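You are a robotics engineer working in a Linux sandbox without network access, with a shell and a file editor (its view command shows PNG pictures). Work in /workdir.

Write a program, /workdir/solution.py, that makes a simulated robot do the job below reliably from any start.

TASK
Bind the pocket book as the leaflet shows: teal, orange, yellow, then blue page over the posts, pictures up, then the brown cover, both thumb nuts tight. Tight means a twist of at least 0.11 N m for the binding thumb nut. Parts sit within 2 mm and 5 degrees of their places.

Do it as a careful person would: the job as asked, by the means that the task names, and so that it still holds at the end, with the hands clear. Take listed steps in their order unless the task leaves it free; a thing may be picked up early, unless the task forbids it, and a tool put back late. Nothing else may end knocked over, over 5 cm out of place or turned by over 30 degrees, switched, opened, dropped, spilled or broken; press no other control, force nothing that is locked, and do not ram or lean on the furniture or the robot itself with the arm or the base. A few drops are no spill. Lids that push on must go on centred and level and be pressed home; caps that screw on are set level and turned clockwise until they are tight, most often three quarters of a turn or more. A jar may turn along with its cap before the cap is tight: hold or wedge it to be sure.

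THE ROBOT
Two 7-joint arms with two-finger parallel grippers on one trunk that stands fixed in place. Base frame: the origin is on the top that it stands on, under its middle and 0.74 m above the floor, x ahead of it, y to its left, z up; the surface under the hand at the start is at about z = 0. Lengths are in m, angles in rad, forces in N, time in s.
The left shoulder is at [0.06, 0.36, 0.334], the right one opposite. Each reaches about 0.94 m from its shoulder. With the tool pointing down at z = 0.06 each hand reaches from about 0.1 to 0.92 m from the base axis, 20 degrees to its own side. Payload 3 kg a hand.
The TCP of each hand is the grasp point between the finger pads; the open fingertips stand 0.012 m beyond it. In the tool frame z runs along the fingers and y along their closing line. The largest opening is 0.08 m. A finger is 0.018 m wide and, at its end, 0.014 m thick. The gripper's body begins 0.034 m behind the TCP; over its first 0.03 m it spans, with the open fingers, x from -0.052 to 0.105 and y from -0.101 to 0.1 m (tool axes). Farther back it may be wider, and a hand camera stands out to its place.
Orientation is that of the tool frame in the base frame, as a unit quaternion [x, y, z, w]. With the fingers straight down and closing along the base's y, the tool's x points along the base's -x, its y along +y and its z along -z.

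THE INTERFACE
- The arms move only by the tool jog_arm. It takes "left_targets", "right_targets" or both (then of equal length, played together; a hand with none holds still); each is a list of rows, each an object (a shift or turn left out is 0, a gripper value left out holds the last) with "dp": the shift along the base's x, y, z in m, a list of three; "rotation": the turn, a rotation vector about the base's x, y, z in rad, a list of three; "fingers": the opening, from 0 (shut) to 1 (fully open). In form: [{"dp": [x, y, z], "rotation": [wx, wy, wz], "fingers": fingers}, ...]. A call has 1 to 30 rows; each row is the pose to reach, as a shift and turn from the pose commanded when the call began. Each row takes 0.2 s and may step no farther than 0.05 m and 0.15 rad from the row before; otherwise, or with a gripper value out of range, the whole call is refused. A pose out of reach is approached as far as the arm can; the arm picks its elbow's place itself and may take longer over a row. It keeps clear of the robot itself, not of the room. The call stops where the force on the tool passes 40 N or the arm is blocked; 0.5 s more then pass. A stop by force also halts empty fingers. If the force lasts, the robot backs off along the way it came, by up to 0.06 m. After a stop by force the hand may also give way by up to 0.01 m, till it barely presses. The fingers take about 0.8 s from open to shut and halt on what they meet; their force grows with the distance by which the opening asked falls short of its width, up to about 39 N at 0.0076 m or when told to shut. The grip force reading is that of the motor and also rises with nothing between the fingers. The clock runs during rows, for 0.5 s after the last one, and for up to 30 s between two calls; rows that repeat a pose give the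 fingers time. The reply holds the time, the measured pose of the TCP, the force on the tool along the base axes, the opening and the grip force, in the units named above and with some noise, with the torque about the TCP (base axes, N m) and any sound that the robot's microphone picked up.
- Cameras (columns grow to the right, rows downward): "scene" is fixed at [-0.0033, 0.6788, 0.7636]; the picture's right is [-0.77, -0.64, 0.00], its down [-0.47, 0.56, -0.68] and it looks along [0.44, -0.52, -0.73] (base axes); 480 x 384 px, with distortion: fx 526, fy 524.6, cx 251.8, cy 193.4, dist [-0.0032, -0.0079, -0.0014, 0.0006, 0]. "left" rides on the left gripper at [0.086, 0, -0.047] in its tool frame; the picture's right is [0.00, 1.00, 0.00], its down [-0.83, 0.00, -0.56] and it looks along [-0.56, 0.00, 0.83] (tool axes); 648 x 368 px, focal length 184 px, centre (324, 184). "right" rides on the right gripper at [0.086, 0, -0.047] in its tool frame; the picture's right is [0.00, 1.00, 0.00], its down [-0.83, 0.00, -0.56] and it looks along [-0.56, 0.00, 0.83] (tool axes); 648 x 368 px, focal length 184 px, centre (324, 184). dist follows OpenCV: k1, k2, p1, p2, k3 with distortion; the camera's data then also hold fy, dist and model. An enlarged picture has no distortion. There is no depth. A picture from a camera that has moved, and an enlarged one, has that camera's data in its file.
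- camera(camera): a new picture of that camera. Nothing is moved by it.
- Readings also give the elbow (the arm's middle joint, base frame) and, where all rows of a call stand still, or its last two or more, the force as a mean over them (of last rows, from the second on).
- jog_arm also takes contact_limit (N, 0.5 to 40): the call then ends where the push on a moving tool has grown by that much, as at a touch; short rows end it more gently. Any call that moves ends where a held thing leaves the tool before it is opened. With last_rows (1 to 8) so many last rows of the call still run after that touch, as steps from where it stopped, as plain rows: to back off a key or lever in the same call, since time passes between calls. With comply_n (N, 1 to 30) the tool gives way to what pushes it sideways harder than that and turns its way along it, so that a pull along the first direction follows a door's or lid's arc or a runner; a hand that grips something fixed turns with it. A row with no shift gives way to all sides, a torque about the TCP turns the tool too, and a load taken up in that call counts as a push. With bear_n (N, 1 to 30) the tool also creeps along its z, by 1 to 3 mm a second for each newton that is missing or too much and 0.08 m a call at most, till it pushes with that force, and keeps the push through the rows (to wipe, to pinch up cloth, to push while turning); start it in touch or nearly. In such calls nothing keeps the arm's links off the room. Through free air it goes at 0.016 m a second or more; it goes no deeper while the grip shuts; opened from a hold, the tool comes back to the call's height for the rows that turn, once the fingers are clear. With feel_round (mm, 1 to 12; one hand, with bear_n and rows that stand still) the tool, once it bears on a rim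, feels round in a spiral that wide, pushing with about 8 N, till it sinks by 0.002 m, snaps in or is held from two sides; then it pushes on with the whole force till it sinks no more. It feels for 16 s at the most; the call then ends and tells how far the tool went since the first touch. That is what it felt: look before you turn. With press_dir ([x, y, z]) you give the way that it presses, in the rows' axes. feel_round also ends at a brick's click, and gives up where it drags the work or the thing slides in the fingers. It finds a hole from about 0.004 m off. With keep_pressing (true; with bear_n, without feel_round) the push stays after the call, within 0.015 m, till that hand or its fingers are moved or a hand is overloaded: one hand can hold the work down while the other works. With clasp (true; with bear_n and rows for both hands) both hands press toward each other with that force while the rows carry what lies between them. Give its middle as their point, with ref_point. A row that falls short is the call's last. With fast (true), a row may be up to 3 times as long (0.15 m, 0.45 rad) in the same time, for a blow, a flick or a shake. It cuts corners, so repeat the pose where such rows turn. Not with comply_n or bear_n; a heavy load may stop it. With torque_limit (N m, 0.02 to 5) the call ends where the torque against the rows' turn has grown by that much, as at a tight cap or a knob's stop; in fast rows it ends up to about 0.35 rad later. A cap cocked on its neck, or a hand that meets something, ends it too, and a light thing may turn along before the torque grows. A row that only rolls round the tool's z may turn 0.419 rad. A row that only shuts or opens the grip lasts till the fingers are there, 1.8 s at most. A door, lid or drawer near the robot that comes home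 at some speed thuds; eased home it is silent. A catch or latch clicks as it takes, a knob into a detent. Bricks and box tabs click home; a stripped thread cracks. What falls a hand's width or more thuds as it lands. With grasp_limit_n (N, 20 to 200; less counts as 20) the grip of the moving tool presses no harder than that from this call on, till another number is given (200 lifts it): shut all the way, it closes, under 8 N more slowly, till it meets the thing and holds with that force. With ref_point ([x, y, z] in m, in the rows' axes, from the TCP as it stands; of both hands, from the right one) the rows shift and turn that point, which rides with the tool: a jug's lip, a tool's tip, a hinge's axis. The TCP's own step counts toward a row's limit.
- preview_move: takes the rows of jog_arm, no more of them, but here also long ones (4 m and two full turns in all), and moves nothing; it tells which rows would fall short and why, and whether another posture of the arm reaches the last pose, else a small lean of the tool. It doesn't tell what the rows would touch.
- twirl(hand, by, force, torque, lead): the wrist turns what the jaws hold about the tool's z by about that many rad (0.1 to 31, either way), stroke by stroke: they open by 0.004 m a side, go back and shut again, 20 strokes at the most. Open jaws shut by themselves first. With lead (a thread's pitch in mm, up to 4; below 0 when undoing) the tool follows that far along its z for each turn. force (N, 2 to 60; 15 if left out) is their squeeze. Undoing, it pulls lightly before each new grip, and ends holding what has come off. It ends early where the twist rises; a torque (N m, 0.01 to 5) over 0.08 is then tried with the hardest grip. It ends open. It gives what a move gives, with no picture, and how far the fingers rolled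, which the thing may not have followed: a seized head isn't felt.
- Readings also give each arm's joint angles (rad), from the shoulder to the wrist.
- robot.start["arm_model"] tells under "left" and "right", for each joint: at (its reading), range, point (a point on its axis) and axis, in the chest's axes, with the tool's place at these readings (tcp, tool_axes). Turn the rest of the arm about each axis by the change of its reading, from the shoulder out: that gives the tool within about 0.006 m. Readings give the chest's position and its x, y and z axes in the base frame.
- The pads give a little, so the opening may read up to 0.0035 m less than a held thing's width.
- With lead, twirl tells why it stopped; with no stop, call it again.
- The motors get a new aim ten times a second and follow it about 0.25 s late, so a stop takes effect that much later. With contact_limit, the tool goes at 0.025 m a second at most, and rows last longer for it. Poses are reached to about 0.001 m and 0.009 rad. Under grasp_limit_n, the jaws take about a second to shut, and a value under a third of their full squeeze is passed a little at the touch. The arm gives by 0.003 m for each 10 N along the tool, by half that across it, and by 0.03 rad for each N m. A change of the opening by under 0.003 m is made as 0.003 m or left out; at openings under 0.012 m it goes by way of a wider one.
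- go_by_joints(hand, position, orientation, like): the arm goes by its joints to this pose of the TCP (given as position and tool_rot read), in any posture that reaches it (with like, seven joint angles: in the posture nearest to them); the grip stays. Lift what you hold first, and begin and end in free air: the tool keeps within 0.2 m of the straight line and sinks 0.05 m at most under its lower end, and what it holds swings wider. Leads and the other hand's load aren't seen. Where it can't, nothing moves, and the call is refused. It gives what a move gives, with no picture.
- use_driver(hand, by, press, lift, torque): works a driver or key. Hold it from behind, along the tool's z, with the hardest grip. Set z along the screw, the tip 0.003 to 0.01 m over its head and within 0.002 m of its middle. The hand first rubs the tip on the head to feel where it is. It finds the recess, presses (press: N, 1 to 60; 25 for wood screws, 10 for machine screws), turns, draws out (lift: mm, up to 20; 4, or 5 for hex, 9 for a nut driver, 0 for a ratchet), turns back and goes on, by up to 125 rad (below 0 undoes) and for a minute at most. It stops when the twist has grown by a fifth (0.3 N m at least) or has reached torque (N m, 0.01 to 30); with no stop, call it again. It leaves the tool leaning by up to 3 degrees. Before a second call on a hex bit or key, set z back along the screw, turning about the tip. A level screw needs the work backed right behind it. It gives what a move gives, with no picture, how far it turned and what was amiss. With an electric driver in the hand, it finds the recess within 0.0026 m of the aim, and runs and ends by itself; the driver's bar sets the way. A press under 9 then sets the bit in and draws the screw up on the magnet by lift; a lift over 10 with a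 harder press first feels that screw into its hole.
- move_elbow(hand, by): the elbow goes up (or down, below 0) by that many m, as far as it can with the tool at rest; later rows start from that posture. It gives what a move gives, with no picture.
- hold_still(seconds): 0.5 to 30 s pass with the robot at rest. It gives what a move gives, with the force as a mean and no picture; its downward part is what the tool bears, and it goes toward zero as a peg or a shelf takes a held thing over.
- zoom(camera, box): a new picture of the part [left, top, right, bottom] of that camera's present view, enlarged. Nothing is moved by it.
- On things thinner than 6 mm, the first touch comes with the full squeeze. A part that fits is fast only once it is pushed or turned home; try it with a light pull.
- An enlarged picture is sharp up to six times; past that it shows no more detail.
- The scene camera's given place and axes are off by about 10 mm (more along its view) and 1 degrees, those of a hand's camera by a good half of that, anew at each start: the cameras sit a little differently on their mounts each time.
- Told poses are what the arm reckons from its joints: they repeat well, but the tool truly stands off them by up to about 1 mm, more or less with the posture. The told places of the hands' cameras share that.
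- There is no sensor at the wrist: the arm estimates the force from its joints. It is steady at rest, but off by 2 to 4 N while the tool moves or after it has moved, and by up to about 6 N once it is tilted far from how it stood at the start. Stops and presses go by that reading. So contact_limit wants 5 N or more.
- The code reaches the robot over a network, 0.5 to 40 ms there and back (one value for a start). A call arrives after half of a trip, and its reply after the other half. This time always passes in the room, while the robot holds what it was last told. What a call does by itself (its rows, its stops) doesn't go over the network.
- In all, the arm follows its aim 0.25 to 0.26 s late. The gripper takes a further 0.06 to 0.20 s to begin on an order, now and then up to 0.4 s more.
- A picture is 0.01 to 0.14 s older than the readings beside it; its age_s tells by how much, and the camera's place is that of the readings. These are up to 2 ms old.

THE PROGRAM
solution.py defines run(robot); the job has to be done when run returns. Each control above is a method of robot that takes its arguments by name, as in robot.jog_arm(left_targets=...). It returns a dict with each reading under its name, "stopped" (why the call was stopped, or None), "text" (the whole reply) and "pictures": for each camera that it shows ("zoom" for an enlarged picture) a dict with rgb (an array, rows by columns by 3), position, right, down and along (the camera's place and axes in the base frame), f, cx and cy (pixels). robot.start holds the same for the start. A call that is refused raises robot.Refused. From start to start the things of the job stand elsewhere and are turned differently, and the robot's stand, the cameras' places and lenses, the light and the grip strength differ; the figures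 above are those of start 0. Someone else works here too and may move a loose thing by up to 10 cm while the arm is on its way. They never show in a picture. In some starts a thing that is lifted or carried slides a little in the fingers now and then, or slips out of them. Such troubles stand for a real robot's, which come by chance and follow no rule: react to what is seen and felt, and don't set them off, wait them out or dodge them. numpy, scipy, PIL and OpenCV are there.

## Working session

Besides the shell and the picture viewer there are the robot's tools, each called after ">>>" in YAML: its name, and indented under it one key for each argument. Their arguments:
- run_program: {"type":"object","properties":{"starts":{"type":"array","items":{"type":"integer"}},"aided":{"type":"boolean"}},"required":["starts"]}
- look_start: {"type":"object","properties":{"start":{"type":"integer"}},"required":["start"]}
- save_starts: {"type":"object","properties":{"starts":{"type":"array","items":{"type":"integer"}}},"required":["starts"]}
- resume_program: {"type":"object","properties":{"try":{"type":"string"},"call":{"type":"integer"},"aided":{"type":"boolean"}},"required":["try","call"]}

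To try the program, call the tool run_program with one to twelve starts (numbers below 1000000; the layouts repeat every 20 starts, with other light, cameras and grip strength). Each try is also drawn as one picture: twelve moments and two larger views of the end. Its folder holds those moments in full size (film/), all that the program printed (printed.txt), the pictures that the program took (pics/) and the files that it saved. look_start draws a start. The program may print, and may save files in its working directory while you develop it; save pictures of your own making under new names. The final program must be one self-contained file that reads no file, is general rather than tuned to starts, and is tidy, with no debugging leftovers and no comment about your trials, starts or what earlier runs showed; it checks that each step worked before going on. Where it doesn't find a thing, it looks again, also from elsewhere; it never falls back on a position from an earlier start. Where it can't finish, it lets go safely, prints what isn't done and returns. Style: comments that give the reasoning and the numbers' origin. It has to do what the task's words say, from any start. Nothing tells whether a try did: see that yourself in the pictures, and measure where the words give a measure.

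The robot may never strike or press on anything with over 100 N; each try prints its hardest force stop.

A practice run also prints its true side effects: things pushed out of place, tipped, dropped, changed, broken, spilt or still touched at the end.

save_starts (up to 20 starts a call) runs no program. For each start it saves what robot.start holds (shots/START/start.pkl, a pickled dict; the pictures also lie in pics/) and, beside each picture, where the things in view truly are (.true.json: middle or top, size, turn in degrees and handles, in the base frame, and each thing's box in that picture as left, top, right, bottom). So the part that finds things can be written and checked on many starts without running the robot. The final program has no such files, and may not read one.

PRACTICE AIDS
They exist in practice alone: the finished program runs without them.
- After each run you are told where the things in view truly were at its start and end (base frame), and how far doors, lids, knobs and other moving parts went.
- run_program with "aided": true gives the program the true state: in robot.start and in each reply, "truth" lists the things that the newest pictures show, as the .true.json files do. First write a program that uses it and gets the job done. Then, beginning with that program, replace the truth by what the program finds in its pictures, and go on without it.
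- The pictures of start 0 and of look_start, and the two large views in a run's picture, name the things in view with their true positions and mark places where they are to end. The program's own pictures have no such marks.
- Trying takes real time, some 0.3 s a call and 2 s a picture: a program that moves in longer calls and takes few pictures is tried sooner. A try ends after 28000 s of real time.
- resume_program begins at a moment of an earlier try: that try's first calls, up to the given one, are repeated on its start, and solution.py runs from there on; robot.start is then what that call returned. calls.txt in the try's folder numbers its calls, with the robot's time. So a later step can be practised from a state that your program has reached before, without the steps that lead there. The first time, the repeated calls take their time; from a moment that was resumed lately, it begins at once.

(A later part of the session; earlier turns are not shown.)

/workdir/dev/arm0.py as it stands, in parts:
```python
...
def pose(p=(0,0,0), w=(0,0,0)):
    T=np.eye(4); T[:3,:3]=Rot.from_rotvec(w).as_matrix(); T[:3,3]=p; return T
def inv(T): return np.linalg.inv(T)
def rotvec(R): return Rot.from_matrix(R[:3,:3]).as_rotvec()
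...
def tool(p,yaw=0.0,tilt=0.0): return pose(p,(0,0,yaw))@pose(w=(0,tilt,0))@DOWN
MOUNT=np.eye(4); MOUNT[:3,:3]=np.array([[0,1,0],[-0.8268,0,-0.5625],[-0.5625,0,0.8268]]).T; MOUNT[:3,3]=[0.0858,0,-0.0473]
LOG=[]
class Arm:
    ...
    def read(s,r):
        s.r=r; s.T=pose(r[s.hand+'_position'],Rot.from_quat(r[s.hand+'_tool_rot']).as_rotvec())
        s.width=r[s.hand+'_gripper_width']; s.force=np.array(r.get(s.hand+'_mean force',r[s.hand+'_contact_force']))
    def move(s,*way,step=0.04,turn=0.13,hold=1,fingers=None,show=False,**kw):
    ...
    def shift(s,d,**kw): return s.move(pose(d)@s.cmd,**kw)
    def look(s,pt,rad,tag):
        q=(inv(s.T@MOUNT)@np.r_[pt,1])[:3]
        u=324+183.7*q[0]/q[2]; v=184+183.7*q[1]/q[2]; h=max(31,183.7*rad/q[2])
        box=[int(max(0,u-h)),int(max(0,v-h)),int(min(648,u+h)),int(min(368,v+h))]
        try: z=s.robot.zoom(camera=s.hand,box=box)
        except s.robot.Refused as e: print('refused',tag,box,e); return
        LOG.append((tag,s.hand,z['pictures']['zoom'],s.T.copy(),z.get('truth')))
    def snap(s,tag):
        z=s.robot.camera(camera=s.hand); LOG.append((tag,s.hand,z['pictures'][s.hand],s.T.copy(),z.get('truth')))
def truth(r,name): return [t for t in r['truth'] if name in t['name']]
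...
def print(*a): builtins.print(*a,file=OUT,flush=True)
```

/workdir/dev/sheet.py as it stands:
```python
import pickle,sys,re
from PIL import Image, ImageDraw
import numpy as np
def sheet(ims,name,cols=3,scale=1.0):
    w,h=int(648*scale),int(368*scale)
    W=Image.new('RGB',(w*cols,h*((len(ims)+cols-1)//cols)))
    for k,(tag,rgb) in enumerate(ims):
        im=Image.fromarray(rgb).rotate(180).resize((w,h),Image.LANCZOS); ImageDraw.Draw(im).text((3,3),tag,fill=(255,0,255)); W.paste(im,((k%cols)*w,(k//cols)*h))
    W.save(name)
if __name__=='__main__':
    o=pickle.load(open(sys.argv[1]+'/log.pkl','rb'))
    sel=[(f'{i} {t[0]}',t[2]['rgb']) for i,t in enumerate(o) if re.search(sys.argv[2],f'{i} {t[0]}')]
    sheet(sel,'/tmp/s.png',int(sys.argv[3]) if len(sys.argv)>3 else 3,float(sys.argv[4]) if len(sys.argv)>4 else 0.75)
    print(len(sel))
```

```bash
cd /workdir; cat runs/013_start9/dbg.txt | cut -c1-170
```

```text
up a 0.00 [358.3 140.8  56.3] F [ 0.5 -1.1 -2.4] Tq -0.14 0.0338 0.0 [] [(0.046, -94.0), (0.033, -91.0)]
hold a 0.00 [358.2 140.8  56.3] F [ 0.46 -1.19 -2.43] Tq -0.15 0.0338 0.0 [] [(0.046, -94.0), (0.033, -91.0)]
hold a 0.00 [358.2 140.8  56.4] F [ 0.45 -1.2  -2.43] Tq -0.15 0.0338 0.2 [] [(0.046, -94.0), (0.033, -91.0)]
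hold a 0.00 [358.3 140.8  56.4] F [ 0.44 -1.19 -2.43] Tq -0.14 0.0338 0.1 [] [(0.046, -94.0), (0.033, -91.0)]
slow.01/5 a -0.01 [358.3 140.8  56.3] F [ 0.  -1.  -2.3] Tq -0.22 0.0338 0.0 [] [(0.046, -94.0), (0.033, -91.0)]
slow.01/5 a -0.02 [358.3 140.8  56.3] F [-0.4 -0.8 -2.1] Tq -0.23 0.0338 0.0 [] [(0.046, -94.0), (0.033, -91.0)]
slow.01/5 a -0.03 [358.2 140.9  56.2] F [-0.2 -0.8 -2. ] Tq -0.18 0.0338 0.1 [] [(0.046, -94.0), (0.033, -91.0)]
slow.01/5 a -0.04 [358.2 140.8  56.6] F [-0.9 -1.4 -2.1] Tq -0.06 0.0338 0.1 [] [(0.046, -94.0), (0.033, -91.0)]
slow.03/5 a -0.01 [358.  141.   56.4] F [-0.3 -1.8 -1.2] Tq -0.17 0.0338 0.1 [] [(0.046, -94.0), (0.033, -91.0)]
slow.03/5 a 0.02 [358.  141.   56.3] F [ 0.7 -2.  -0.9] Tq -0.16 0.0338 0.0 [] [(0.046, -94.0), (0.033, -91.0)]
slow.03/5 a 0.05 [357.9 141.1  56.2] F [-0.6 -1.3 -1.5] Tq -0.27 0.0338 0.0 [] [(0.046, -94.0), (0.033, -91.0)]
slow.03/5 a 0.08 [358.  140.9  56.6] F [-0.4 -1.9 -1. ] Tq -0.18 0.0338 0.1 [] [(0.046, -94.0), (0.033, -91.0)]
.02/1 a 0.06 [358.8 141.   56.5] F [ 0.1 -1.5 -0.4] Tq -0.12 0.0338 0.0 [] [(0.046, -94.0), (0.033, -91.0)]
.02/1 a 0.04 [358.3 141.1  56.4] F [ 0.1 -1.9  0. ] Tq -0.11 0.0338 0.0 [] [(0.046, -94.0), (0.033, -91.0)]
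.02/1 a 0.02 [358.3 141.1  56.4] F [ 0.  -2.2 -0.2] Tq -0.09 0.0338 0.1 [] [(0.046, -94.0), (0.033, -91.0)]
.02/1 a -0.00 [358.3 141.1  56.4] F [-0.1 -2.1 -1. ] Tq -0.07 0.0338 0.1 [] [(0.046, -94.0), (0.033, -91.0)]
grip a -0.00 [358.3 141.1  56.2] F [-0.34 -1.86 -0.97] Tq -0.12 0.0209 38.5 [] [(0.046, -94.0), (0.033, -91.0)]
press a -0.00 [358.3 141.1  56.2] F [-0.7  -2.92  1.76] Tq -0.1 0.0209 38.2 [] [(0.046, -94.0), (0.033, -91.0)]
press a -0.00 [358.3 141.2  56.2] F [-1.51 -4.88  6.74] Tq -0.12 0.0209 37.5 [] [(0.046, -94.0), (0.033, -91.0)]
press a -0.00 [358.4 141.7  56. ] F [-1.51 -5.35 10.95] Tq -0.15 0.0209 38.0 [] [(0.046, -94.0), (0.033, -91.0)]
press a -0.00 [358.5 142.1  56. ] F [-1.78 -4.61 15.22] Tq -0.16 0.0209 38.0 [] [(0.046, -94.0), (0.033, -91.0)]
press a -0.00 [358.7 142.5  55.8] F [-2.28 -5.83 19.62] Tq -0.16 0.0209 37.5 [] [(0.046, -94.0), (0.033, -91.0)]
press a -0.00 [359.1 142.5  53.9] F [ 0.46 -3.09 20.26] Tq -0.16 0.0207 37.7 [] [(0.046, -97.0), (0.033, -91.0)]
press a -0.00 [359.1 142.6  52.9] F [ 0.22 -4.12 22.75] Tq -0.13 0.0207 38.0 [] [(0.046, -100.0), (0.033, -91.0)]
turn a 0.60 [359.4 142.3  52.8] F [-2.6 -3.9 21.5] Tq -0.15 0.0207 38.1 [] [(0.046, -135.0), (0.033, -91.0)]
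step a 0.70 [359.4 142.2  52.7] F [-4.4 -6.2 23.2] Tq -0.1 0.0207 37.5 [] [(0.046, -140.0), (0.033, -91.0)]
step a 0.80 [359.5 142.2  52.7] F [-3.1 -7.1 23.1] Tq -0.2 0.0207 38.0 [] [(0.046, -146.0), (0.033, -91.0)]
step a 0.90 [359.5 142.1  52.7] F [-3.5 -7.  22.1] Tq -0.2 0.0207 38.1 [] [(0.046, -152.0), (0.033, -91.0)]
step a 1.00 [359.5 142.1  52.7] F [-4.1 -7.9 22.6] Tq -0.03 0.0207 38.1 [] [(0.046, -158.0), (0.033, -91.0)]
step a 1.10 [359.6 142.2  52.6] F [-3.3 -8.2 23.7] Tq -0.09 0.0207 38.3 [] [(0.046, -163.0), (0.033, -91.0)]
step a 1.20 [359.6 142.1  52.5] F [-3.4 -6.  23.3] Tq -0.04 0.0207 38.1 [] [(0.046, -170.0), (0.033, -91.0)]
step a 1.30 [359.5 142.1  52.5] F [-3.2 -4.8 23.7] Tq -0.06 0.0207 38.1 [] [(0.046, -175.0), (0.033, -91.0)]
step a 1.40 [359.5 142.   52.5] F [-3.2 -6.9 23. ] Tq 0.04 0.0207 37.8 [] [(0.046, 179.0), (0.033, -91.0)]
step a 1.50 [359.5 142.   52.5] F [-1.4 -4.8 23.5] Tq -0.12 0.0207 38.3 [] [(0.046, 174.0), (0.033, -91.0)]
step a 1.60 [359.5 141.9  52.5] F [-0.7 -5.1 24.3] Tq 0.1 0.0207 37.9 [] [(0.046, 168.0), (0.033, -91.0)]
step a 1.70 [359.4 141.9  52.5] F [-1.9 -5.2 23.7] Tq 0.07 0.0207 38.2 [] [(0.046, 162.0), (0.033, -91.0)]
step a 1.80 [359.4 141.8  52.5] F [-2.9 -7.2 24.5] Tq 0.16 0.0207 38.3 [] [(0.046, 157.0), (0.033, -91.0)]
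step a 1.90 [359.3 141.8  52.5] F [-1.9 -6.6 22.7] Tq -0.11 0.0207 37.8 [] [(0.046, 151.0), (0.033, -91.0)]
step a 2.00 [359.3 141.7  52.5] F [-2.8 -8.5 22.2] Tq 0.09 0.0207 37.8 [] [(0.046, 145.0), (0.033, -91.0)]
step a 2.10 [359.2 141.7  52.5] F [-2.9 -6.2 22.7] Tq 0.14 0.0207 38.0 [] [(0.046, 140.0), (0.033, -91.0)]
step a 2.20 [359.2 141.7  52.5] F [-3.8 -8.5 22.9] Tq 0.07 0.0207 38.5 [] [(0.046, 134.0), (0.033, -91.0)]
step a 2.30 [359.1 141.7  52.5] F [-2.7 -6.8 23.2] Tq 0.18 0.0207 37.6 [] [(0.046, 129.0), (0.033, -91.0)]
step a 2.40 [358.8 141.7  52.4] F [-1.4 -6.8 22.5] Tq 0.2 0.0207 37.9 [] [(0.046, 123.0), (0.033, -91.0)]
step a 2.50 [358.7 142.4  52.5] F [-4.2 -4.8 21.9] Tq -0.05 0.0207 38.1 [] [(0.046, 117.0), (0.033, -92.0)]
step a 2.60 [358.5 144.3  52.6] F [-3.6 -1.4 21.2] Tq 0.17 0.0207 37.9 [] [(0.046, 112.0), (0.033, -97.0)]
step a 2.70 [358.4 144.3  52.6] F [-3.4  2.2 15.3] Tq -0.05 0.0207 37.8 [] [(0.046, 106.0), (0.033, -98.0)]
step a 2.80 [358.3 143.3  52.6] F [-7.8 -9.  27.6] Tq 0.21 0.0209 38.2 [] [(0.046, 105.0), (0.033, -99.0)]
step a 2.90 [358.2 142.9  52.6] F [-7.6 -9.4 27. ] Tq 0.06 0.0209 38.0 [] [(0.046, 104.0), (0.033, -100.0)]
step a 3.00 [358.2 142.4  52.6] F [-5.9 -7.2 27.9] Tq -0.26 0.0209 38.2 [] [(0.046, 104.0), (0.033, -101.0)]
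step a 3.10 [358.4 142.2  52.6] F [-5.7 -6.1 21.9] Tq -0.1 0.0207 38.0 [] [(0.046, 103.0), (0.033, -101.0)]
step a 3.20 [358.7 142.3  52.8] F [ 0.3 -1.1 -0.7] Tq -0.07 0.0207 38.4 ['stops so far: 1, the hardest at 40 N', 's are from after the stop); the commanded pose is now th
slow a 3.21 [358.5 142.5  52.7] F [ 0.9 -1.2 -1.8] Tq -0.08 0.0207 38.3 ['stops so far: 1, the hardest at 40 N'] [(0.046, 102.0), (0.033, -102.0)]
slow a 3.22 [358.6 142.5  52.7] F [ 0.4 -1.6 -0.9] Tq -0.07 0.0207 37.6 ['stops so far: 1, the hardest at 40 N'] [(0.046, 102.0), (0.033, -102.0)]
slow a 3.23 [358.6 142.5  52.8] F [ 0.5 -1.5 -0.8] Tq -0.03 0.0207 38.1 ['stops so far: 1, the hardest at 40 N'] [(0.046, 101.0), (0.033, -103.0)]
slow a 3.24 [358.6 142.5  52.8] F [ 0.7 -0.9 -1.3] Tq -0.14 0.0207 38.0 ['stops so far: 1, the hardest at 40 N'] [(0.046, 100.0), (0.033, -104.0)]
slowback a 3.23 [358.6 142.6  52.8] F [ 0.1 -0.7 -0.5] Tq -0.1 0.0207 38.2 ['stops so far: 1, the hardest at 40 N'] [(0.046, 101.0), (0.033, -103.0)]
slowback a 3.22 [358.6 142.7  52.8] F [ 0.4 -0.7 -0.7] Tq -0.24 0.0207 38.5 ['stops so far: 1, the hardest at 40 N'] [(0.046, 101.0), (0.033, -103.0)]
slowback a 3.21 [358.5 142.8  52.8] F [ 0.1 -1.2 -0.9] Tq -0.11 0.0207 37.8 ['stops so far: 1, the hardest at 40 N'] [(0.046, 102.0), (0.033, -102.0)]
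slowback a 3.20 [358.7 143.   52.8] F [ 0.6 -1.2 -1.6] Tq -0.16 0.0207 37.8 ['stops so far: 1, the hardest at 40 N'] [(0.046, 103.0), (0.033, -102.0)]
up a 3.20 [358.6 142.8  66.4] F [ 0.2 -0.5 -3.4] Tq -0.23 0.0207 38.1 ['stops so far: 1, the hardest at 40 N'] [(0.059, 103.0), (0.046, -102.0)]
open a 3.20 [358.7 142.8  66.5] F [ 0.42 -0.27 -2.25] Tq -0.12 0.0336 0.0 ['stops so far: 1, the hardest at 40 N'] [(0.046, 103.0), (0.033, -102.0)]
```

```bash
cd /workdir
cat > dev/e12.py <<'EOF'
def run(robot):
    R=Arm(robot,'right')
    A={'a':0}; D=[]
    def rep(tag,show=True):
        r=R.r
        n=truth(r,'nut')[-1]; b=truth(r,'back')[0]
        D.append((tag,A['a'],*R.T[:3,3]*1000,*R.force,r['right_torque'][2],R.width,n['yaw'],b['yaw'],b['centre'][0],b['centre'][1]))
        if show or r['stopped']: print(tag,'a %.2f'%A['a'],R.T[:3,3]*1000,'F',R.force,'Tq',r['right_torque'][2],R.width,r['right_grasp_force'],n['yaw'],b['yaw'],r['stopped'])
    def go(a,n=1,dz=0,hold=1,**kw):
        t=[dict(dp=[0,0,dz*(i+1)/n],rotation=[0,0,-a*(i+1)/n]) for i in range(n)]
        t+=[dict(t[-1]) for _ in range(hold)]
        if 'fingers' in kw: t[0]['fingers']=kw.pop('fingers')
        A['a']+=a
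        R.read(robot.jog_arm(right_targets=t,**kw))
    def book(): return truth(R.r,'back')[0]['yaw']
    go(0,dz=0.004); rep('up')
    for N in (3,6,9,12):
        go(0,hold=3,fingers=0,grasp_limit_n=200); rep('grip')
        go(0,dz=-N/2100,hold=2); rep('press')
        b0=book(); more=14
        if N==3: pass
        for k in range(50):
            go(0.07,hold=0); rep('step%d'%N,False)
            if R.r['stopped']: break
            if abs(book()-b0)>4: more-=1
            if more==0: break
        rep('end')
        go(0,dz=N/2100,hold=1); rep('unpress')
        back=np.radians(b0-book())
        go(-back,n=6); rep('book back')
        go(0,hold=2,fingers=0.42); rep('open')
        go(-0.5-A['a'],n=10,dz=0.0573-R.T[2,3]); rep('roll back')
    pickle.dump(D,open('d.pkl','wb'))
EOF
cat dev/arm0.py dev/e12.py > solution.py
```

```text
(no output)
```

>>> resume_program:
  try: "011_start9"
  call: 84
  aided: true

```text
start 9: the program ran to its end; ended at 254 s after 116 calls; force stops 0; side effects: none; picture: runs/014_start9/film.png
truly, at the start (base frame, m): back cover with posts middle [0.32, 0.125, 0.033], turned -90.0 degrees; teal tabbed page middle [0.32, 0.307, 0.019], turned -90.0 degrees; orange tabbed page middle [0.32, -0.065, 0.019], turned -90.0 degrees; yellow tabbed page middle [0.32, 0.391, 0.019], turned -90.0 degrees; blue tabbed page middle [0.32, 0.019, 0.019], turned -90.0 degrees; brown front cover middle [0.32, 0.227, 0.019], turned -90.0 degrees; binding thumb nut middle [0.204, 0.047, 0.007], turned 68.0 degrees; binding thumb nut middle [0.379, -0.17, 0.016], turned 178.0 degrees; binding leaflet middle [0.618, 0.116, 0.133], turned -88.0 degrees; binding project board middle [0.32, 0.125, 0.01], turned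 -90.0 degrees
truly, at the end (base frame, m): back cover with posts middle [0.32, 0.127, 0.033], turned -92.0 degrees; teal tabbed page middle [0.319, 0.123, 0.024], turned -92.0 degrees; orange tabbed page middle [0.32, 0.123, 0.027], turned -92.0 degrees; yellow tabbed page middle [0.32, 0.123, 0.03], turned -92.0 degrees; blue tabbed page middle [0.32, 0.123, 0.033], turned -92.0 degrees; brown front cover middle [0.32, 0.127, 0.037], turned -92.0 degrees; binding thumb nut middle [0.204, 0.047, 0.007], turned 68.0 degrees; binding thumb nut middle [0.359, 0.142, 0.046], turned 137.0 degrees; binding project board middle [0.32, 0.125, 0.01], turned -90.0 degrees; binding leaflet middle [0.618, 0.116, 0.133], turned -88.0 degrees
```

```bash
cd /workdir; cat runs/014_start9/dbg.txt | cut -c1-170; python -c "
import pickle,numpy as np
D=pickle.load(open('runs/014_start9/d.pkl','rb'))
for N in (3,6,9,12):
    S=np.array([d[1:] for d in D if d[0]=='step%d'%N])
    print('N',N)
    for k in range(0,len(S),4):
        s=S[k:k+4]; print(' a %.2f z %.1f F %5.1f %5.1f %5.1f Tq %5.2f rel %d book %d'%(s[-1,0],s[-1,3],*s[:,4:7].mean(0),s[:,7].mean(),(s[-1,9]-s[-1,10])%360,s[-1,10]))
"
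```

```text
up a 0.00 [358.3 140.8  57.4] F [ 0.3 -0.9 -2.5] Tq -0.15 0.0338 0.0 -94.0 -91.0 None
grip a 0.00 [358.3 140.8  57.3] F [ 0.17 -0.85 -2.45] Tq -0.16 0.0209 38.1 -94.0 -91.0 None
press a 0.00 [358.3 140.9  57.3] F [-0.11 -1.67  0.18] Tq -0.17 0.0209 38.7 -94.0 -91.0 None
end a 2.94 [358.4 141.5  56.7] F [-0.3 -0.5  3. ] Tq 0.05 0.0209 38.3 98.0 -146.0 None
unpress a 2.94 [358.3 141.3  57. ] F [-0.3  0.  -0.2] Tq -0.16 0.0209 38.4 98.0 -146.0 None
book back a 1.98 [358.5 141.3  56.9] F [ 1.  -1.5  0.6] Tq 0.08 0.0209 38.0 153.0 -91.0 None
open a 1.98 [358.2 141.1  57.7] F [ 0.57 -0.7   0.  ] Tq 0.04 0.034 0.1 153.0 -91.0 None
roll back a -0.50 [358.1 140.7  57.6] F [-0.9  0.  -1.2] Tq -0.32 0.034 0.1 153.0 -91.0 None
grip a -0.50 [358.1 140.8  57.7] F [-0.98  0.07 -0.97] Tq -0.32 0.0209 37.9 153.0 -91.0 None
press a -0.50 [358.1 140.8  57.7] F [-2.09 -2.86  6.65] Tq -0.32 0.0209 38.4 153.0 -91.0 None
end a 0.83 [358.9 141.   56.5] F [ 2.  -1.3  3.4] Tq -0.13 0.0207 38.3 91.0 -145.0 None
unpress a 0.83 [358.2 141.   56.9] F [ 0.  -0.6 -1.6] Tq -0.19 0.0207 38.2 91.0 -145.0 None
book back a -0.11 [358.3 140.9  56.7] F [-0.9 -1.5 -0.2] Tq -0.03 0.0207 37.6 145.0 -91.0 None
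open a -0.11 [358.3 140.9  56.7] F [-1.13 -1.31 -0.23] Tq -0.05 0.0336 0.1 145.0 -91.0 None
roll back a -0.50 [358.3 140.9  57.6] F [ 0.3 -0.5 -0.9] Tq -0.17 0.0336 0.2 145.0 -91.0 None
grip a -0.50 [358.4 140.9  57.6] F [ 0.72 -0.32 -0.71] Tq -0.13 0.0209 38.1 145.0 -91.0 None
press a -0.50 [358.4 140.9  57.5] F [-0.79 -4.34  9.47] Tq -0.15 0.0209 38.2 145.0 -91.0 None
end a 0.55 [358.7 141.3  55.8] F [ 1.5 -0.2  3.1] Tq -0.11 0.0207 37.7 106.0 -127.0 None
unpress a 0.55 [358.2 140.8  57.3] F [-0.4 -0.1 -1.5] Tq -0.12 0.0207 37.9 106.0 -127.0 None
book back a -0.08 [358.6 140.4  57. ] F [-0.3  0.   0. ] Tq -0.04 0.0207 38.6 142.0 -92.0 None
open a -0.08 [358.5 140.5  58.1] F [-0.25 -0.47 -0.86] Tq -0.05 0.0336 0.1 142.0 -92.0 None
roll back a -0.50 [358.3 140.6  56.7] F [-0.2 -0.5  0.7] Tq -0.15 0.0336 0.1 142.0 -92.0 None
grip a -0.50 [358.4 140.6  56.7] F [ 0.42 -0.59  0.76] Tq -0.08 0.0207 37.4 142.0 -92.0 None
press a -0.50 [358.4 140.6  56.7] F [-1.43 -5.51 13.24] Tq -0.08 0.0207 37.9 142.0 -92.0 None
end a 0.55 [359.2 142.3  54.1] F [ 3.  -0.5  3.9] Tq -0.14 0.0207 37.9 107.0 -122.0 None
unpress a 0.55 [358.  140.7  56. ] F [ 0.7  1.  -2.4] Tq -0.2 0.0207 38.2 107.0 -122.0 None
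book back a 0.03 [358.6 141.3  56.5] F [-0.8 -0.1 -0.3] Tq -0.06 0.0207 37.6 136.0 -93.0 None
open a 0.03 [358.3 141.2  57.2] F [-0.79  0.34 -1.39] Tq -0.03 0.0338 0.0 137.0 -92.0 None
roll back a -0.50 [358.4 141.   57. ] F [-0.5 -1.1  0.2] Tq -0.17 0.0338 0.0 137.0 -92.0 None
N 3
 a 0.28 z 57.2 F  -0.7  -1.0   0.5 Tq -0.25 rel 341 book -91
 a 0.56 z 57.1 F  -1.5  -0.7   2.6 Tq -0.15 rel 325 book -91
 a 0.84 z 57.1 F  -1.5  -1.3   2.9 Tq -0.19 rel 309 book -91
 a 1.12 z 57.1 F  -1.2  -0.8   1.4 Tq -0.11 rel 293 book -91
 a 1.40 z 57.0 F  -0.9  -1.0   2.0 Tq -0.11 rel 277 book -91
 a 1.68 z 57.0 F  -0.8  -0.7   0.7 Tq -0.08 rel 261 book -91
 a 1.96 z 56.9 F   0.2  -0.4   1.2 Tq -0.05 rel 249 book -95
 a 2.24 z 56.8 F   1.0  -0.4   1.8 Tq -0.07 rel 246 book -108
 a 2.52 z 56.9 F  -0.2  -1.0   1.4 Tq -0.10 rel 245 book -123
 a 2.80 z 56.7 F  -0.8  -0.2   2.2 Tq -0.12 rel 245 book -139
 a 2.94 z 56.7 F  -0.5  -0.5   2.6 Tq  0.09 rel 244 book -146
N 6
 a -0.22 z 56.9 F   0.1  -0.0   5.5 Tq  0.03 rel 242 book -93
 a 0.06 z 56.7 F   2.1  -0.4   4.0 Tq -0.00 rel 237 book -103
 a 0.34 z 56.7 F  -0.4  -1.4   5.9 Tq  0.03 rel 237 book -118
 a 0.62 z 56.5 F  -0.2   0.5   4.0 Tq -0.02 rel 237 book -134
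 a 0.83 z 56.5 F   1.5   0.1   3.0 Tq -0.13 rel 236 book -145
N 9
 a -0.22 z 57.1 F  -0.1  -0.8   6.8 Tq  0.07 rel 235 book -97
 a 0.06 z 56.1 F  -1.1   0.9   4.6 Tq  0.01 rel 234 book -101
 a 0.34 z 55.8 F   0.1  -0.1   3.2 Tq -0.03 rel 234 book -116
 a 0.55 z 55.8 F  -0.1  -0.4   3.6 Tq -0.06 rel 233 book -127
N 12
 a -0.22 z 55.8 F   0.3  -0.7  10.5 Tq  0.02 rel 231 book -97
 a 0.06 z 54.8 F  -0.6   0.3   7.2 Tq  0.01 rel 230 book -97
 a 0.34 z 54.2 F   0.1  -0.1   6.9 Tq -0.05 rel 229 book -111
 a 0.55 z 54.1 F   1.5  -0.1   4.3 Tq -0.08 rel 229 book -122
```

```bash
cd /workdir; cat > dev/e13.py <<'EOF'
def run(robot):
    R=Arm(robot,'right')
    A={'a':0}
    def st():
        r=R.r; n=truth(r,'nut')[-1]; b=truth(r,'back')[0]
        return 'z %.1f F %s rel %d book %d'%(R.T[2,3]*1000,R.force,(n['yaw']-b['yaw'])%360,b['yaw'])
    def go(a,n=1,dz=0,hold=1,**kw):
        t=[dict(dp=[0,0,dz*(i+1)/n],rotation=[0,0,-a*(i+1)/n]) for i in range(n)]
        t+=[dict(t[-1]) for _ in range(hold)]
        if 'fingers' in kw: t[0]['fingers']=kw.pop('fingers')
        A['a']+=a
        R.read(robot.jog_arm(right_targets=t,**kw))
    def tq(n=3):
        v=[R.r['right_torque'][2]]
        for k in range(n-1):
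            R.read(robot.hold_still(seconds=0.5)); v.append(R.r['right_torque'][2])
        return np.array(v)
    go(0,dz=0.003)
    for k,a in enumerate([0.5,0.3]+[0.15]*20):
        N=5 if k<14 else 7
        go(0,hold=1,fingers=0,grasp_limit_n=200); t0=tq(2)
        go(0,dz=-N/2100,hold=0)
        go(a,n=2,hold=1); t1=tq(); s=st()
        go(0,hold=1,fingers=0.42); t2=tq()
        print(k,'before %.2f'%t0.mean(),t1,t2,'twist %.3f'%(t1.mean()-t2.mean()),s,'| z %.1f'%(R.T[2,3]*1000))
        go(0,dz=N/2100,hold=0)
EOF
cat dev/arm0.py dev/e13.py > solution.py
```

```text
(no output)
```

>>> resume_program:
  try: "011_start9"
  call: 84
  aided: true

```text
start 9: the program ran to its end; ended at 380 s after 221 calls; force stops 0; side effects: none; picture: runs/015_start9/film.png
truly, at the start (base frame, m): back cover with posts middle [0.32, 0.125, 0.033], turned -90.0 degrees; teal tabbed page middle [0.32, 0.307, 0.019], turned -90.0 degrees; orange tabbed page middle [0.32, -0.065, 0.019], turned -90.0 degrees; yellow tabbed page middle [0.32, 0.391, 0.019], turned -90.0 degrees; blue tabbed page middle [0.32, 0.019, 0.019], turned -90.0 degrees; brown front cover middle [0.32, 0.227, 0.019], turned -90.0 degrees; binding thumb nut middle [0.204, 0.047, 0.007], turned 68.0 degrees; binding thumb nut middle [0.379, -0.17, 0.016], turned 178.0 degrees; binding leaflet middle [0.618, 0.116, 0.133], turned -88.0 degrees; binding project board middle [0.32, 0.125, 0.01], turned -90.0 degrees
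truly, at the end (base frame, m): back cover with posts middle [0.339, 0.188, 0.032], turned -146.0 degrees; teal tabbed page middle [0.336, 0.186, 0.024], turned -146.0 degrees; orange tabbed page middle [0.336, 0.186, 0.027], turned -146.0 degrees; yellow tabbed page middle [0.336, 0.186, 0.03], turned -146.0 degrees; blue tabbed page middle [0.336, 0.186, 0.033], turned -146.0 degrees; brown front cover middle [0.339, 0.188, 0.036], turned -146.0 degrees; binding thumb nut middle [0.204, 0.047, 0.007], turned 68.0 degrees; binding thumb nut middle [0.374, 0.166, 0.046], turned 95.0 degrees; binding project board middle [0.32, 0.126, 0.01], turned -90.0 degrees; binding leaflet middle [0.618, 0.116, 0.133], turned -88.0 degrees
```

```bash
cd /workdir; cat runs/015_start9/dbg.txt | cut -c1-170
```

```text
0 before -0.17 [-0.29 -0.3  -0.29] [-0.27 -0.3  -0.27] twist -0.013 z 56.1 F [-2.12 -2.27  2.36] rel 329 book -91 | z 56.1
1 before -0.21 [-0.23 -0.23 -0.23] [-0.22 -0.22 -0.22] twist -0.010 z 57.2 F [-0.86 -2.83  5.83] rel 312 book -91 | z 57.2
2 before -0.21 [-0.23 -0.22 -0.21] [-0.22 -0.23 -0.25] twist 0.013 z 57.1 F [-1.24 -3.67  5.44] rel 303 book -91 | z 57.1
3 before -0.23 [-0.18 -0.19 -0.19] [-0.24 -0.23 -0.23] twist 0.047 z 57.0 F [-0.85 -1.9   5.92] rel 294 book -91 | z 57.0
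4 before -0.21 [-0.2  -0.22 -0.21] [-0.23 -0.24 -0.21] twist 0.017 z 57.0 F [-0.15 -2.51  3.76] rel 286 book -91 | z 56.9
5 before -0.20 [0.02 0.02 0.03] [0.01 0.01 0.  ] twist 0.017 z 56.9 F [-0.57 -1.89  2.74] rel 277 book -91 | z 56.8
6 before 0.01 [-0.05 -0.07 -0.07] [-0.1  -0.09 -0.11] twist 0.037 z 56.8 F [-1.75 -2.51  3.59] rel 269 book -91 | z 56.8
7 before -0.11 [-0.1  -0.11 -0.11] [-0.15 -0.14 -0.15] twist 0.040 z 56.7 F [-0.83 -5.21  3.87] rel 261 book -92 | z 56.7
8 before -0.16 [0.14 0.06 0.04] [-0.03 -0.03 -0.01] twist 0.103 z 56.5 F [-1.26  0.19  2.62] rel 254 book -93 | z 53.7
9 before -0.03 [-0.08 -0.12 -0.14] [-0.11 -0.12 -0.12] twist 0.003 z 56.9 F [-2.4  -2.15  6.83] rel 246 book -94 | z 56.9
10 before -0.10 [-0.05 -0.08 -0.07] [-0.11 -0.11 -0.1 ] twist 0.040 z 56.6 F [-1.6  -0.91  5.76] rel 243 book -99 | z 56.6
11 before -0.17 [-0.14 -0.21 -0.19] [-0.24 -0.22 -0.22] twist 0.047 z 56.4 F [0.63 1.56 2.57] rel 243 book -107 | z 56.4
12 before -0.05 [0.12 0.04 0.04] [0.03 0.05 0.03] twist 0.030 z 56.2 F [-0.24  0.01  3.46] rel 242 book -115 | z 56.2
13 before 0.09 [ 0.01  0.   -0.02] [-0.03 -0.05 -0.05] twist 0.040 z 56.0 F [-2.34 -0.88  4.42] rel 242 book -123 | z 56.0
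14 before -0.10 [0.06 0.05 0.04] [ 0.    0.   -0.01] twist 0.053 z 56.0 F [-0.78  0.37  4.31] rel 242 book -131 | z 56.0
15 before -0.04 [ 0.    0.   -0.04] [-0.07 -0.07 -0.06] twist 0.053 z 56.7 F [-3.23 -1.44  6.35] rel 242 book -139 | z 56.7
16 before -0.15 [-0.02  0.   -0.01] [-0.07 -0.07 -0.08] twist 0.063 z 56.4 F [-2.31  1.33  6.3 ] rel 241 book -146 | z 56.4
17 before -0.02 [0.05 0.01 0.04] [-0.02 -0.04 -0.02] twist 0.060 z 55.9 F [-2.62 -1.51  5.14] rel 241 book -151 | z 55.8
18 before -0.17 [-0.2  -0.18 -0.18] [-0.2  -0.19 -0.21] twist 0.013 z 56.0 F [-0.36 -1.08  4.52] rel 241 book -160 | z 56.0
19 before -0.23 [-0.08 -0.08 -0.06] [-0.08 -0.07 -0.08] twist 0.003 z 53.0 F [0.73 0.01 0.74] rel 241 book -146 | z 53.0
20 before 0.00 [-0.11 -0.09 -0.11] [-0.13 -0.14 -0.13] twist 0.030 z 52.9 F [ 0.31 -2.01  0.4 ] rel 241 book -146 | z 52.9
21 before -0.03 [-0.14 -0.15 -0.17] [-0.16 -0.15 -0.16] twist 0.003 z 53.2 F [-0.6   0.55 -0.34] rel 241 book -146 | z 53.2
```

```bash
cd /workdir; sed -n 84,112p runs/015_start9/calls.txt | tr '\n' ';'; ls runs/015_start9/film
```

```text
84 146.2 s jog_arm;85 147.1 s jog_arm;86 148.4 s jog_arm;87 149.4 s hold_still;88 150.2 s jog_arm;89 151.3 s jog_arm;90 152.3 s hold_still;91 153.3 s hold_still;92 154.9 s jog_arm;93 155.9 s hold_still;94 156.9 s hold_still;95 157.7 s jog_arm;96 159.0 s jog_arm;97 160.0 s hold_still;98 160.8 s jog_arm;99 161.9 s jog_arm;100 162.9 s hold_still;101 163.9 s hold_still;102 165.7 s jog_arm;103 166.7 s hold_still;104 167.7 s hold_still;105 168.5 s jog_arm;106 169.6 s jog_arm;107 170.6 s hold_still;108 171.3 s jog_arm;109 172.5 s jog_arm;110 173.5 s hold_still;111 174.5 s hold_still;112 176.3 s jog_arm;00_143s.png
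01_160s.png
02_168s.png
03_189s.png
04_210s.png
05_233s.png
06_246s.png
07_274s.png
08_305s.png
09_339s.png
10_357s.png
11_380s.png
```

View /workdir/runs/015_start9/film.png

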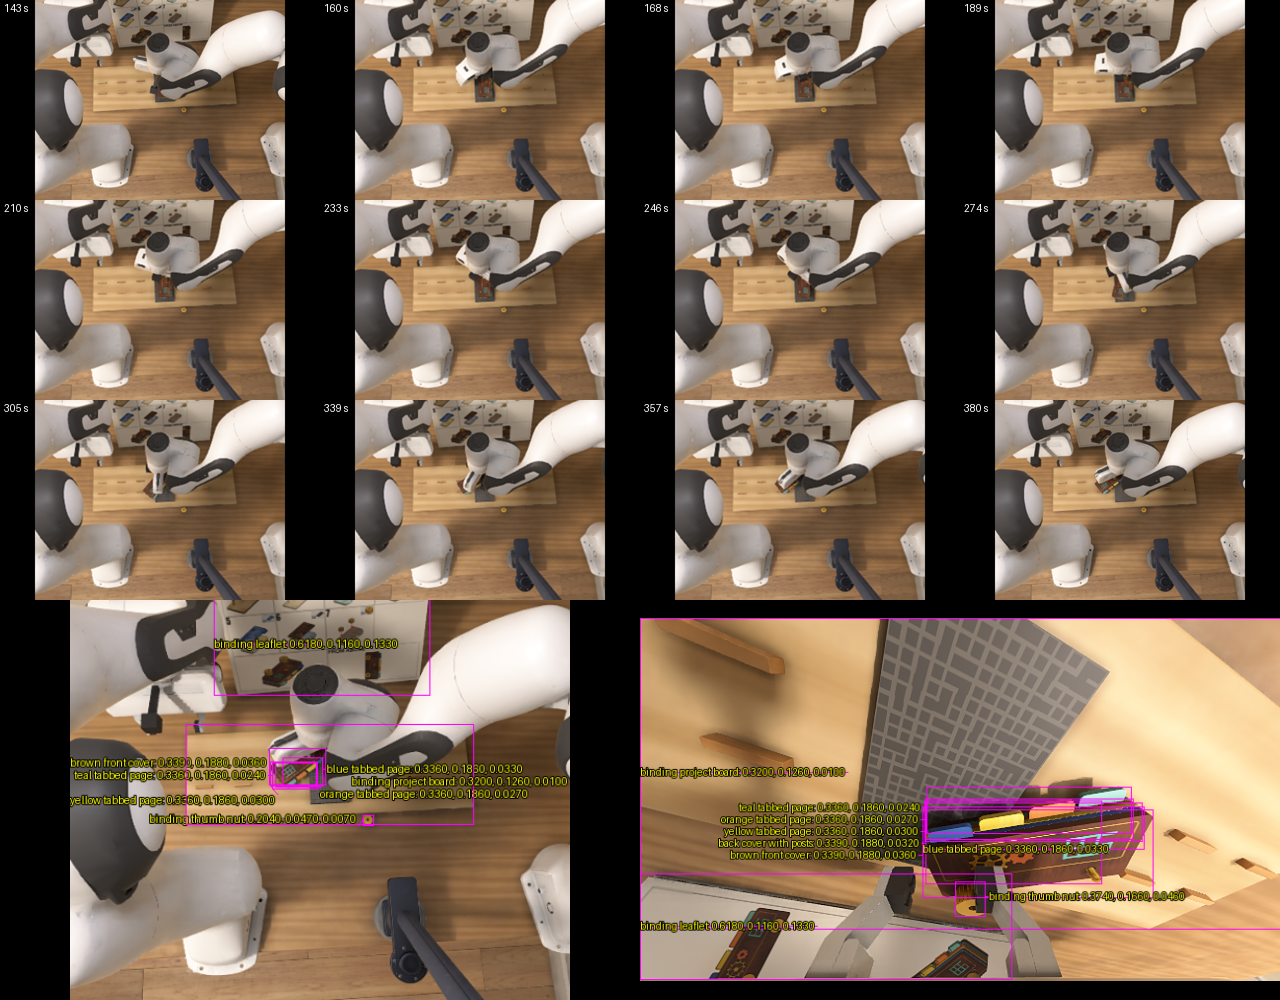

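```bash
cd /workdir
cat > dev/e14.py <<'EOF'
def lookat(pos,target,up=(0,0,1)):
    z=np.array(target,float)-pos; z/=np.linalg.norm(z); x=np.cross(up,z); x/=np.linalg.norm(x)
    C=np.eye(4); C[:3,:3]=np.c_[x,np.cross(z,x),z]; C[:3,3]=pos
    return C@inv(MOUNT)
def run(robot):
    R=Arm(robot,'right'); L=Arm(robot,'left')
    try:
        for A in (L,R): A.move(pose((0,0,0.40-A.cmd[2,3]))@A.cmd)
        L.move(tool([0.40,0.14,0.40]),tool([0.40,0.14,0.25]),show=True)
        R.move(tool([0.40,-0.25,0.40]),show=True)
        R.move(tool([0.40,-0.12,0.30],np.pi/2,-0.9),show=True)
        R.snap('side'); R.look([0.40,0.14,0.33],0.13,'sidez')
        L.move(tool([0.40,0.14,0.25],-np.pi/2),show=True)
        R.look([0.40,0.14,0.33],0.13,'front')
        L.move(tool([0.40,0.14,0.25],np.pi/2),show=True)
        R.look([0.40,0.14,0.33],0.13,'back')
        L.move(tool([0.40,0.14,0.25],-np.pi/2),show=True)
        R.move(tool([0.40,-0.12,0.25],np.pi/2,0),show=True)
        for tilt in (0,-0.3,-0.5):
            rows=[dict(dp=[0,0.06+0.008*i,0],rotation=rotvec(tool([0,0,0],np.pi/2,tilt)@inv(R.cmd)).tolist()) for i in range(26)]
            r=robot.preview_move(right_targets=rows); print(tilt,r['text'][:900])
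        R.move(tool([0.40,-0.02,0.25],np.pi/2,0),show=True)
        for k in range(14):
            R.shift([0,0.007,0],contact_limit=6,show=True); print([l[:200] for l in R.r['text'].split('\n') if not l.startswith(('left','right','chest','clock'))],R.r['left_position'])
            if R.r['stopped']: break
    finally:
        pickle.dump(LOG,open('log.pkl','wb'))
EOF
cat dev/arm0.py dev/e14.py > solution.py
```

```text
(no output)
```

>>> run_program:
  starts: [9]

```text
start 9: the program ran to its end; ended at 40 s after 26 calls; force stops 0; side effects: none; picture: runs/016_start9/film.png
truly, at the start (base frame, m): back cover with posts middle [0.32, 0.125, 0.033], turned -90.0 degrees; teal tabbed page middle [0.32, 0.307, 0.019], turned -90.0 degrees; orange tabbed page middle [0.32, -0.065, 0.019], turned -90.0 degrees; yellow tabbed page middle [0.32, 0.391, 0.019], turned -90.0 degrees; blue tabbed page middle [0.32, 0.019, 0.019], turned -90.0 degrees; brown front cover middle [0.32, 0.227, 0.019], turned -90.0 degrees; binding thumb nut middle [0.204, 0.047, 0.007], turned 68.0 degrees; binding thumb nut middle [0.379, -0.17, 0.016], turned 178.0 degrees; binding leaflet middle [0.618, 0.116, 0.133], turned -88.0 degrees; binding project board middle [0.32, 0.125, 0.01], turned -90.0 degrees
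truly, at the end (base frame, m): back cover with posts middle [0.32, 0.125, 0.033], turned -90.0 degrees; teal tabbed page middle [0.32, 0.307, 0.019], turned -90.0 degrees; orange tabbed page middle [0.32, -0.065, 0.019], turned -90.0 degrees; yellow tabbed page middle [0.32, 0.391, 0.019], turned -90.0 degrees; blue tabbed page middle [0.32, 0.019, 0.019], turned -90.0 degrees; brown front cover middle [0.32, 0.227, 0.019], turned -90.0 degrees; binding thumb nut middle [0.204, 0.047, 0.007], turned 68.0 degrees; binding thumb nut middle [0.379, -0.17, 0.016], turned 178.0 degrees; binding project board middle [0.32, 0.125, 0.01], turned -90.0 degrees; binding leaflet middle [0.618, 0.116, 0.133], turned -88.0 degrees
```

```bash
cd /workdir; cat runs/016_start9/dbg.txt | cut -c1-700; python dev/sheet.py runs/016_start9 . 2 1.0
```

```text
left at [399.7 139.7 250.1] err [-0.3 -0.3  0.1] [0. 0. 0.] F [-0.6  1.   3.7] Tq [0.18, -0.19, 0.24] w 0.08 0.1 None t 5.2
right at [ 399.5 -250.4  399.6] err [-0.5 -0.4 -0.4] [ 2. -0.  0.] F [-0.1 -0.2 -1.5] Tq [0.17, 0.03, -0.17] w 0.08 0.0 None t 7.1
right at [ 401.2 -149.7  318. ] err [  1.2 -29.7  18. ] [-147.27  135.91 -294.43] F [-2.1 -1.1 -0.2] Tq [0.38, 0.13, -0.37] w 0.08 0.1 stopped in row 13 (right hand): the arm was blocked (forearm on something outside); the commanded pose is now the measured one t 10.5
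left at [399.8 139.7 249.7] err [-0.2 -0.3 -0.3] [ 0.   -0.   -2.83] F [-0.5  0.7  2.7] Tq [0.05, -0.28, 0.09] w 0.08 0.1 None t 13.9
left at [399.6 140.1 249.6] err [-0.4  0.1 -0.4] [ 1.41  1.41 -1.41] F [0.  0.9 1.1] Tq [-0.22, -0.09, 0.03] w 0.08 0.1 None t 19.6
left at [399.5 139.8 250.4] err [-0.5 -0.2  0.4] [-1.41  4.24  2.83] F [-0.5  0.6  1.1] Tq [-0.09, -0.06, -0.01] w 0.08 0.1 None t 25.4
right at [ 400.2 -119.7  249.8] err [ 0.2  0.3 -0.2] [-0.   -2.83  0.  ] F [ 0.  -1.6 -0.3] Tq [0.22, -0.16, 0.0] w 0.08 0.0 None t 27.5
0 right hand would fall short: row 15, 16, 17, 18, 19, 20, 21, 22, 23, 24, 25, 26 (row 15: the arm would meet the other arm; short by 0.004 m and 0.0 rad; no clear posture reaches the last pose from here)
-0.3 right hand would fall short: row 21, 22, 23, 24, 25, 26 (row 21: the arm would meet the other arm; short by 0.005 m and 0.0 rad; no clear posture reaches the last pose from here; it does with the tool turned by [0.367, 0.349, 0.105] rad about the base axes)
-0.5 right hand would fall short: row 25, 26 (row 25: the arm would meet the other arm; short by 0.005 m and 0.0 rad; no clear posture reaches the last pose from here; it does with the tool turned by [0.262, 0.0, 0.0] rad about the base axes)
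right at [399.9 -19.5 249.8] err [-0.1  0.5 -0.2] [-1.41 -4.24  0.  ] F [ 1.4 -1.1 -1.9] Tq [0.19, 0.09, 0.03] w 0.08 0.0 None t 28.9
right at [400.4 -12.6 249.8] err [ 0.4  0.4 -0.2] [-0.   -2.83 -1.41] F [ 0.5  0.  -1. ] Tq [-0.03, 0.05, -0.12] w 0.08 0.1 None t 30.0
['hardest press of base, trunk or arm so far: 77 N', 'stops so far: 1'] [0.3996, 0.1397, 0.2504]
right at [399.7  -5.6 249.9] err [-0.3  0.4 -0.1] [-0.   -2.83 -1.41] F [-0.7 -1.2 -1.5] Tq [0.18, -0.12, -0.24] w 0.08 0.1 None t 31.0
['hardest press of base, trunk or arm so far: 77 N', 'stops so far: 1'] [0.3996, 0.1398, 0.2504]
right at [400.2   0.7 249.8] err [ 0.2 -0.3 -0.2] [-0.   -2.83 -1.41] F [ 0.2 -1.1 -2. ] Tq [0.16, -0.16, -0.14] w 0.08 0.1 None t 32.0
['hardest press of base, trunk or arm so far: 77 N', 'stops so far: 1'] [0.3996, 0.1398, 0.2504]
right at [400.2   8.1 249.3] err [ 0.2  0.1 -0.7] [-0.   -2.83 -1.41] F [-0.9 -2.  -0.6] Tq [0.22, -0.1, -0.07] w 0.08 0.0 None t 33.0
['hardest press of base, trunk or arm so far: 77 N', 'stops so far: 1'] [0.3996, 0.1398, 0.2504]
right at [399.4  15.6 249.7] err [-0.6  0.6 -0.3] [-0.   -2.83 -1.41] F [ 0.5 -2.2 -1.5] Tq [0.25, 0.05, -0.08] w 0.08 0.0 None t 34.0
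['hardest press of base, trunk or arm so far: 77 N', 'stops so far: 1'] [0.3996, 0.1398, 0.2504]
right at [399.9  22.2 249.9] err [-0.1  0.2 -0.1] [-0.   -2.83 -1.41] F [-0.9 -3.6 -0.6] Tq [0.28, -0.16, -0.13] w 0.08 0.1 None t 36.4
['hardest press of base, trunk or arm so far: 77 N', 'stops so far: 1'] [0.3996, 0.1397, 0.2504]
right at [400.1  29.3 250.3] err [0.1 0.3 0.3] [-0.   -2.83 -1.41] F [-0.1 -3.1 -0.6] Tq [0.43, -0.21, -0.32] w 0.08 0.0 None t 38.2
['hardest press of base, trunk or arm so far: 77 N', 'stops so far: 1'] [0.3997, 0.1397, 0.2504]
right at [399.8  35.8 250. ] err [-0.2 -0.2  0. ] [-0.   -2.83 -1.41] F [ 0.7 -3.5 -1.1] Tq [0.38, -0.03, -0.2] w 0.08 0.1 None t 39.2
['hardest press of base, trunk or arm so far: 77 N', 'stops so far: 1'] [0.3996, 0.1398, 0.2505]
right at [400.1  37.5 249.2] err [ 0.1 -5.5 -0.8] [ 1.41 -4.24  0.  ] F [ 1.8 -2.2 -0.2] Tq [0.24, 0.05, -0.16] w 0.08 0.1 stopped in row 2 (right hand): the force on the tool changed by as much as was asked (hand on the other arm); the commanded pose now lies on the row's line, as far along as the tool got t 40.2
['hardest press of base, trunk or arm so far: 77 N', 'stops so far: 1', "stopped in row 2 (right hand): the force on the tool changed by as much as was asked (hand on the other arm); the commanded pose now lies on the row's line, as far along as the tool got"] [0.3999, 0.141, 0.25]
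4
```

View /tmp/s.png

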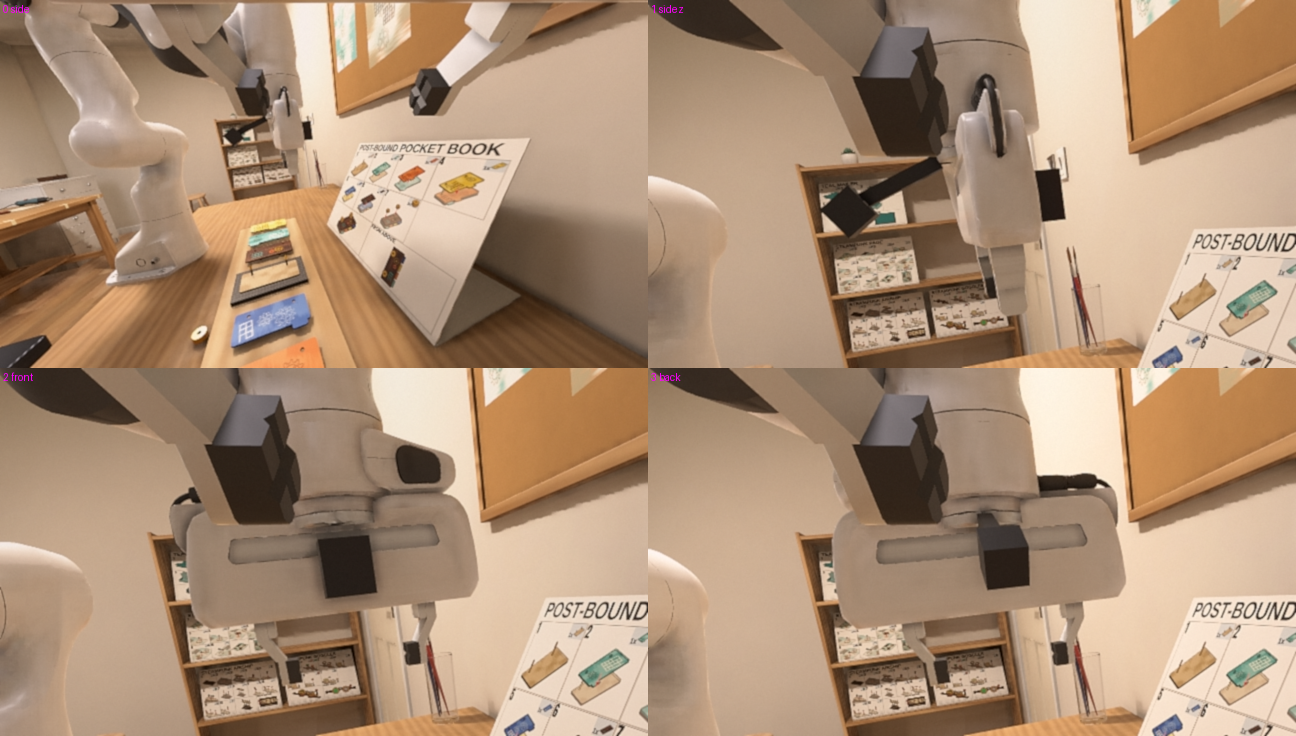

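```bash
cd /workdir; ls runs/016_start9/film; python -c "
from PIL import Image
import glob
f=sorted(glob.glob('runs/016_start9/film/*.png'))
ims=[Image.open(x) for x in f[3:5]]+[Image.open('shots/9/pics/000_scene.png')]
print([i.size for i in ims])
W=Image.new('RGB',(sum(i.width for i in ims),max(i.height for i in ims))); x=0
for i in ims: W.paste(i,(x,0)); x+=i.width
W.save('/tmp/s.png')"; cat shots/9/pics/000_scene.json | head -c 600
```

```text
00_0s.png
01_5s.png
02_5s.png
03_10s.png
04_20s.png
05_20s.png
06_25s.png
07_25s.png
08_31s.png
09_36s.png
10_36s.png
11_40s.png
[(640, 400), (640, 400), (480, 384)]
{"position": [0.0358, 0.1338, 0.9773], "right": [-0.0303, -0.9995, 0.0], "down": [-0.9714, 0.0295, -0.2356], "along": [0.2355, -0.0071, -0.9719], "f": 441.8, "cx": 251.8, "cy": 193.4, "fy": 440.7, "dist": [-0.0032, -0.0079, -0.0014, 0.0006, 0], "model": "radial", "age_s": 0.049}
```

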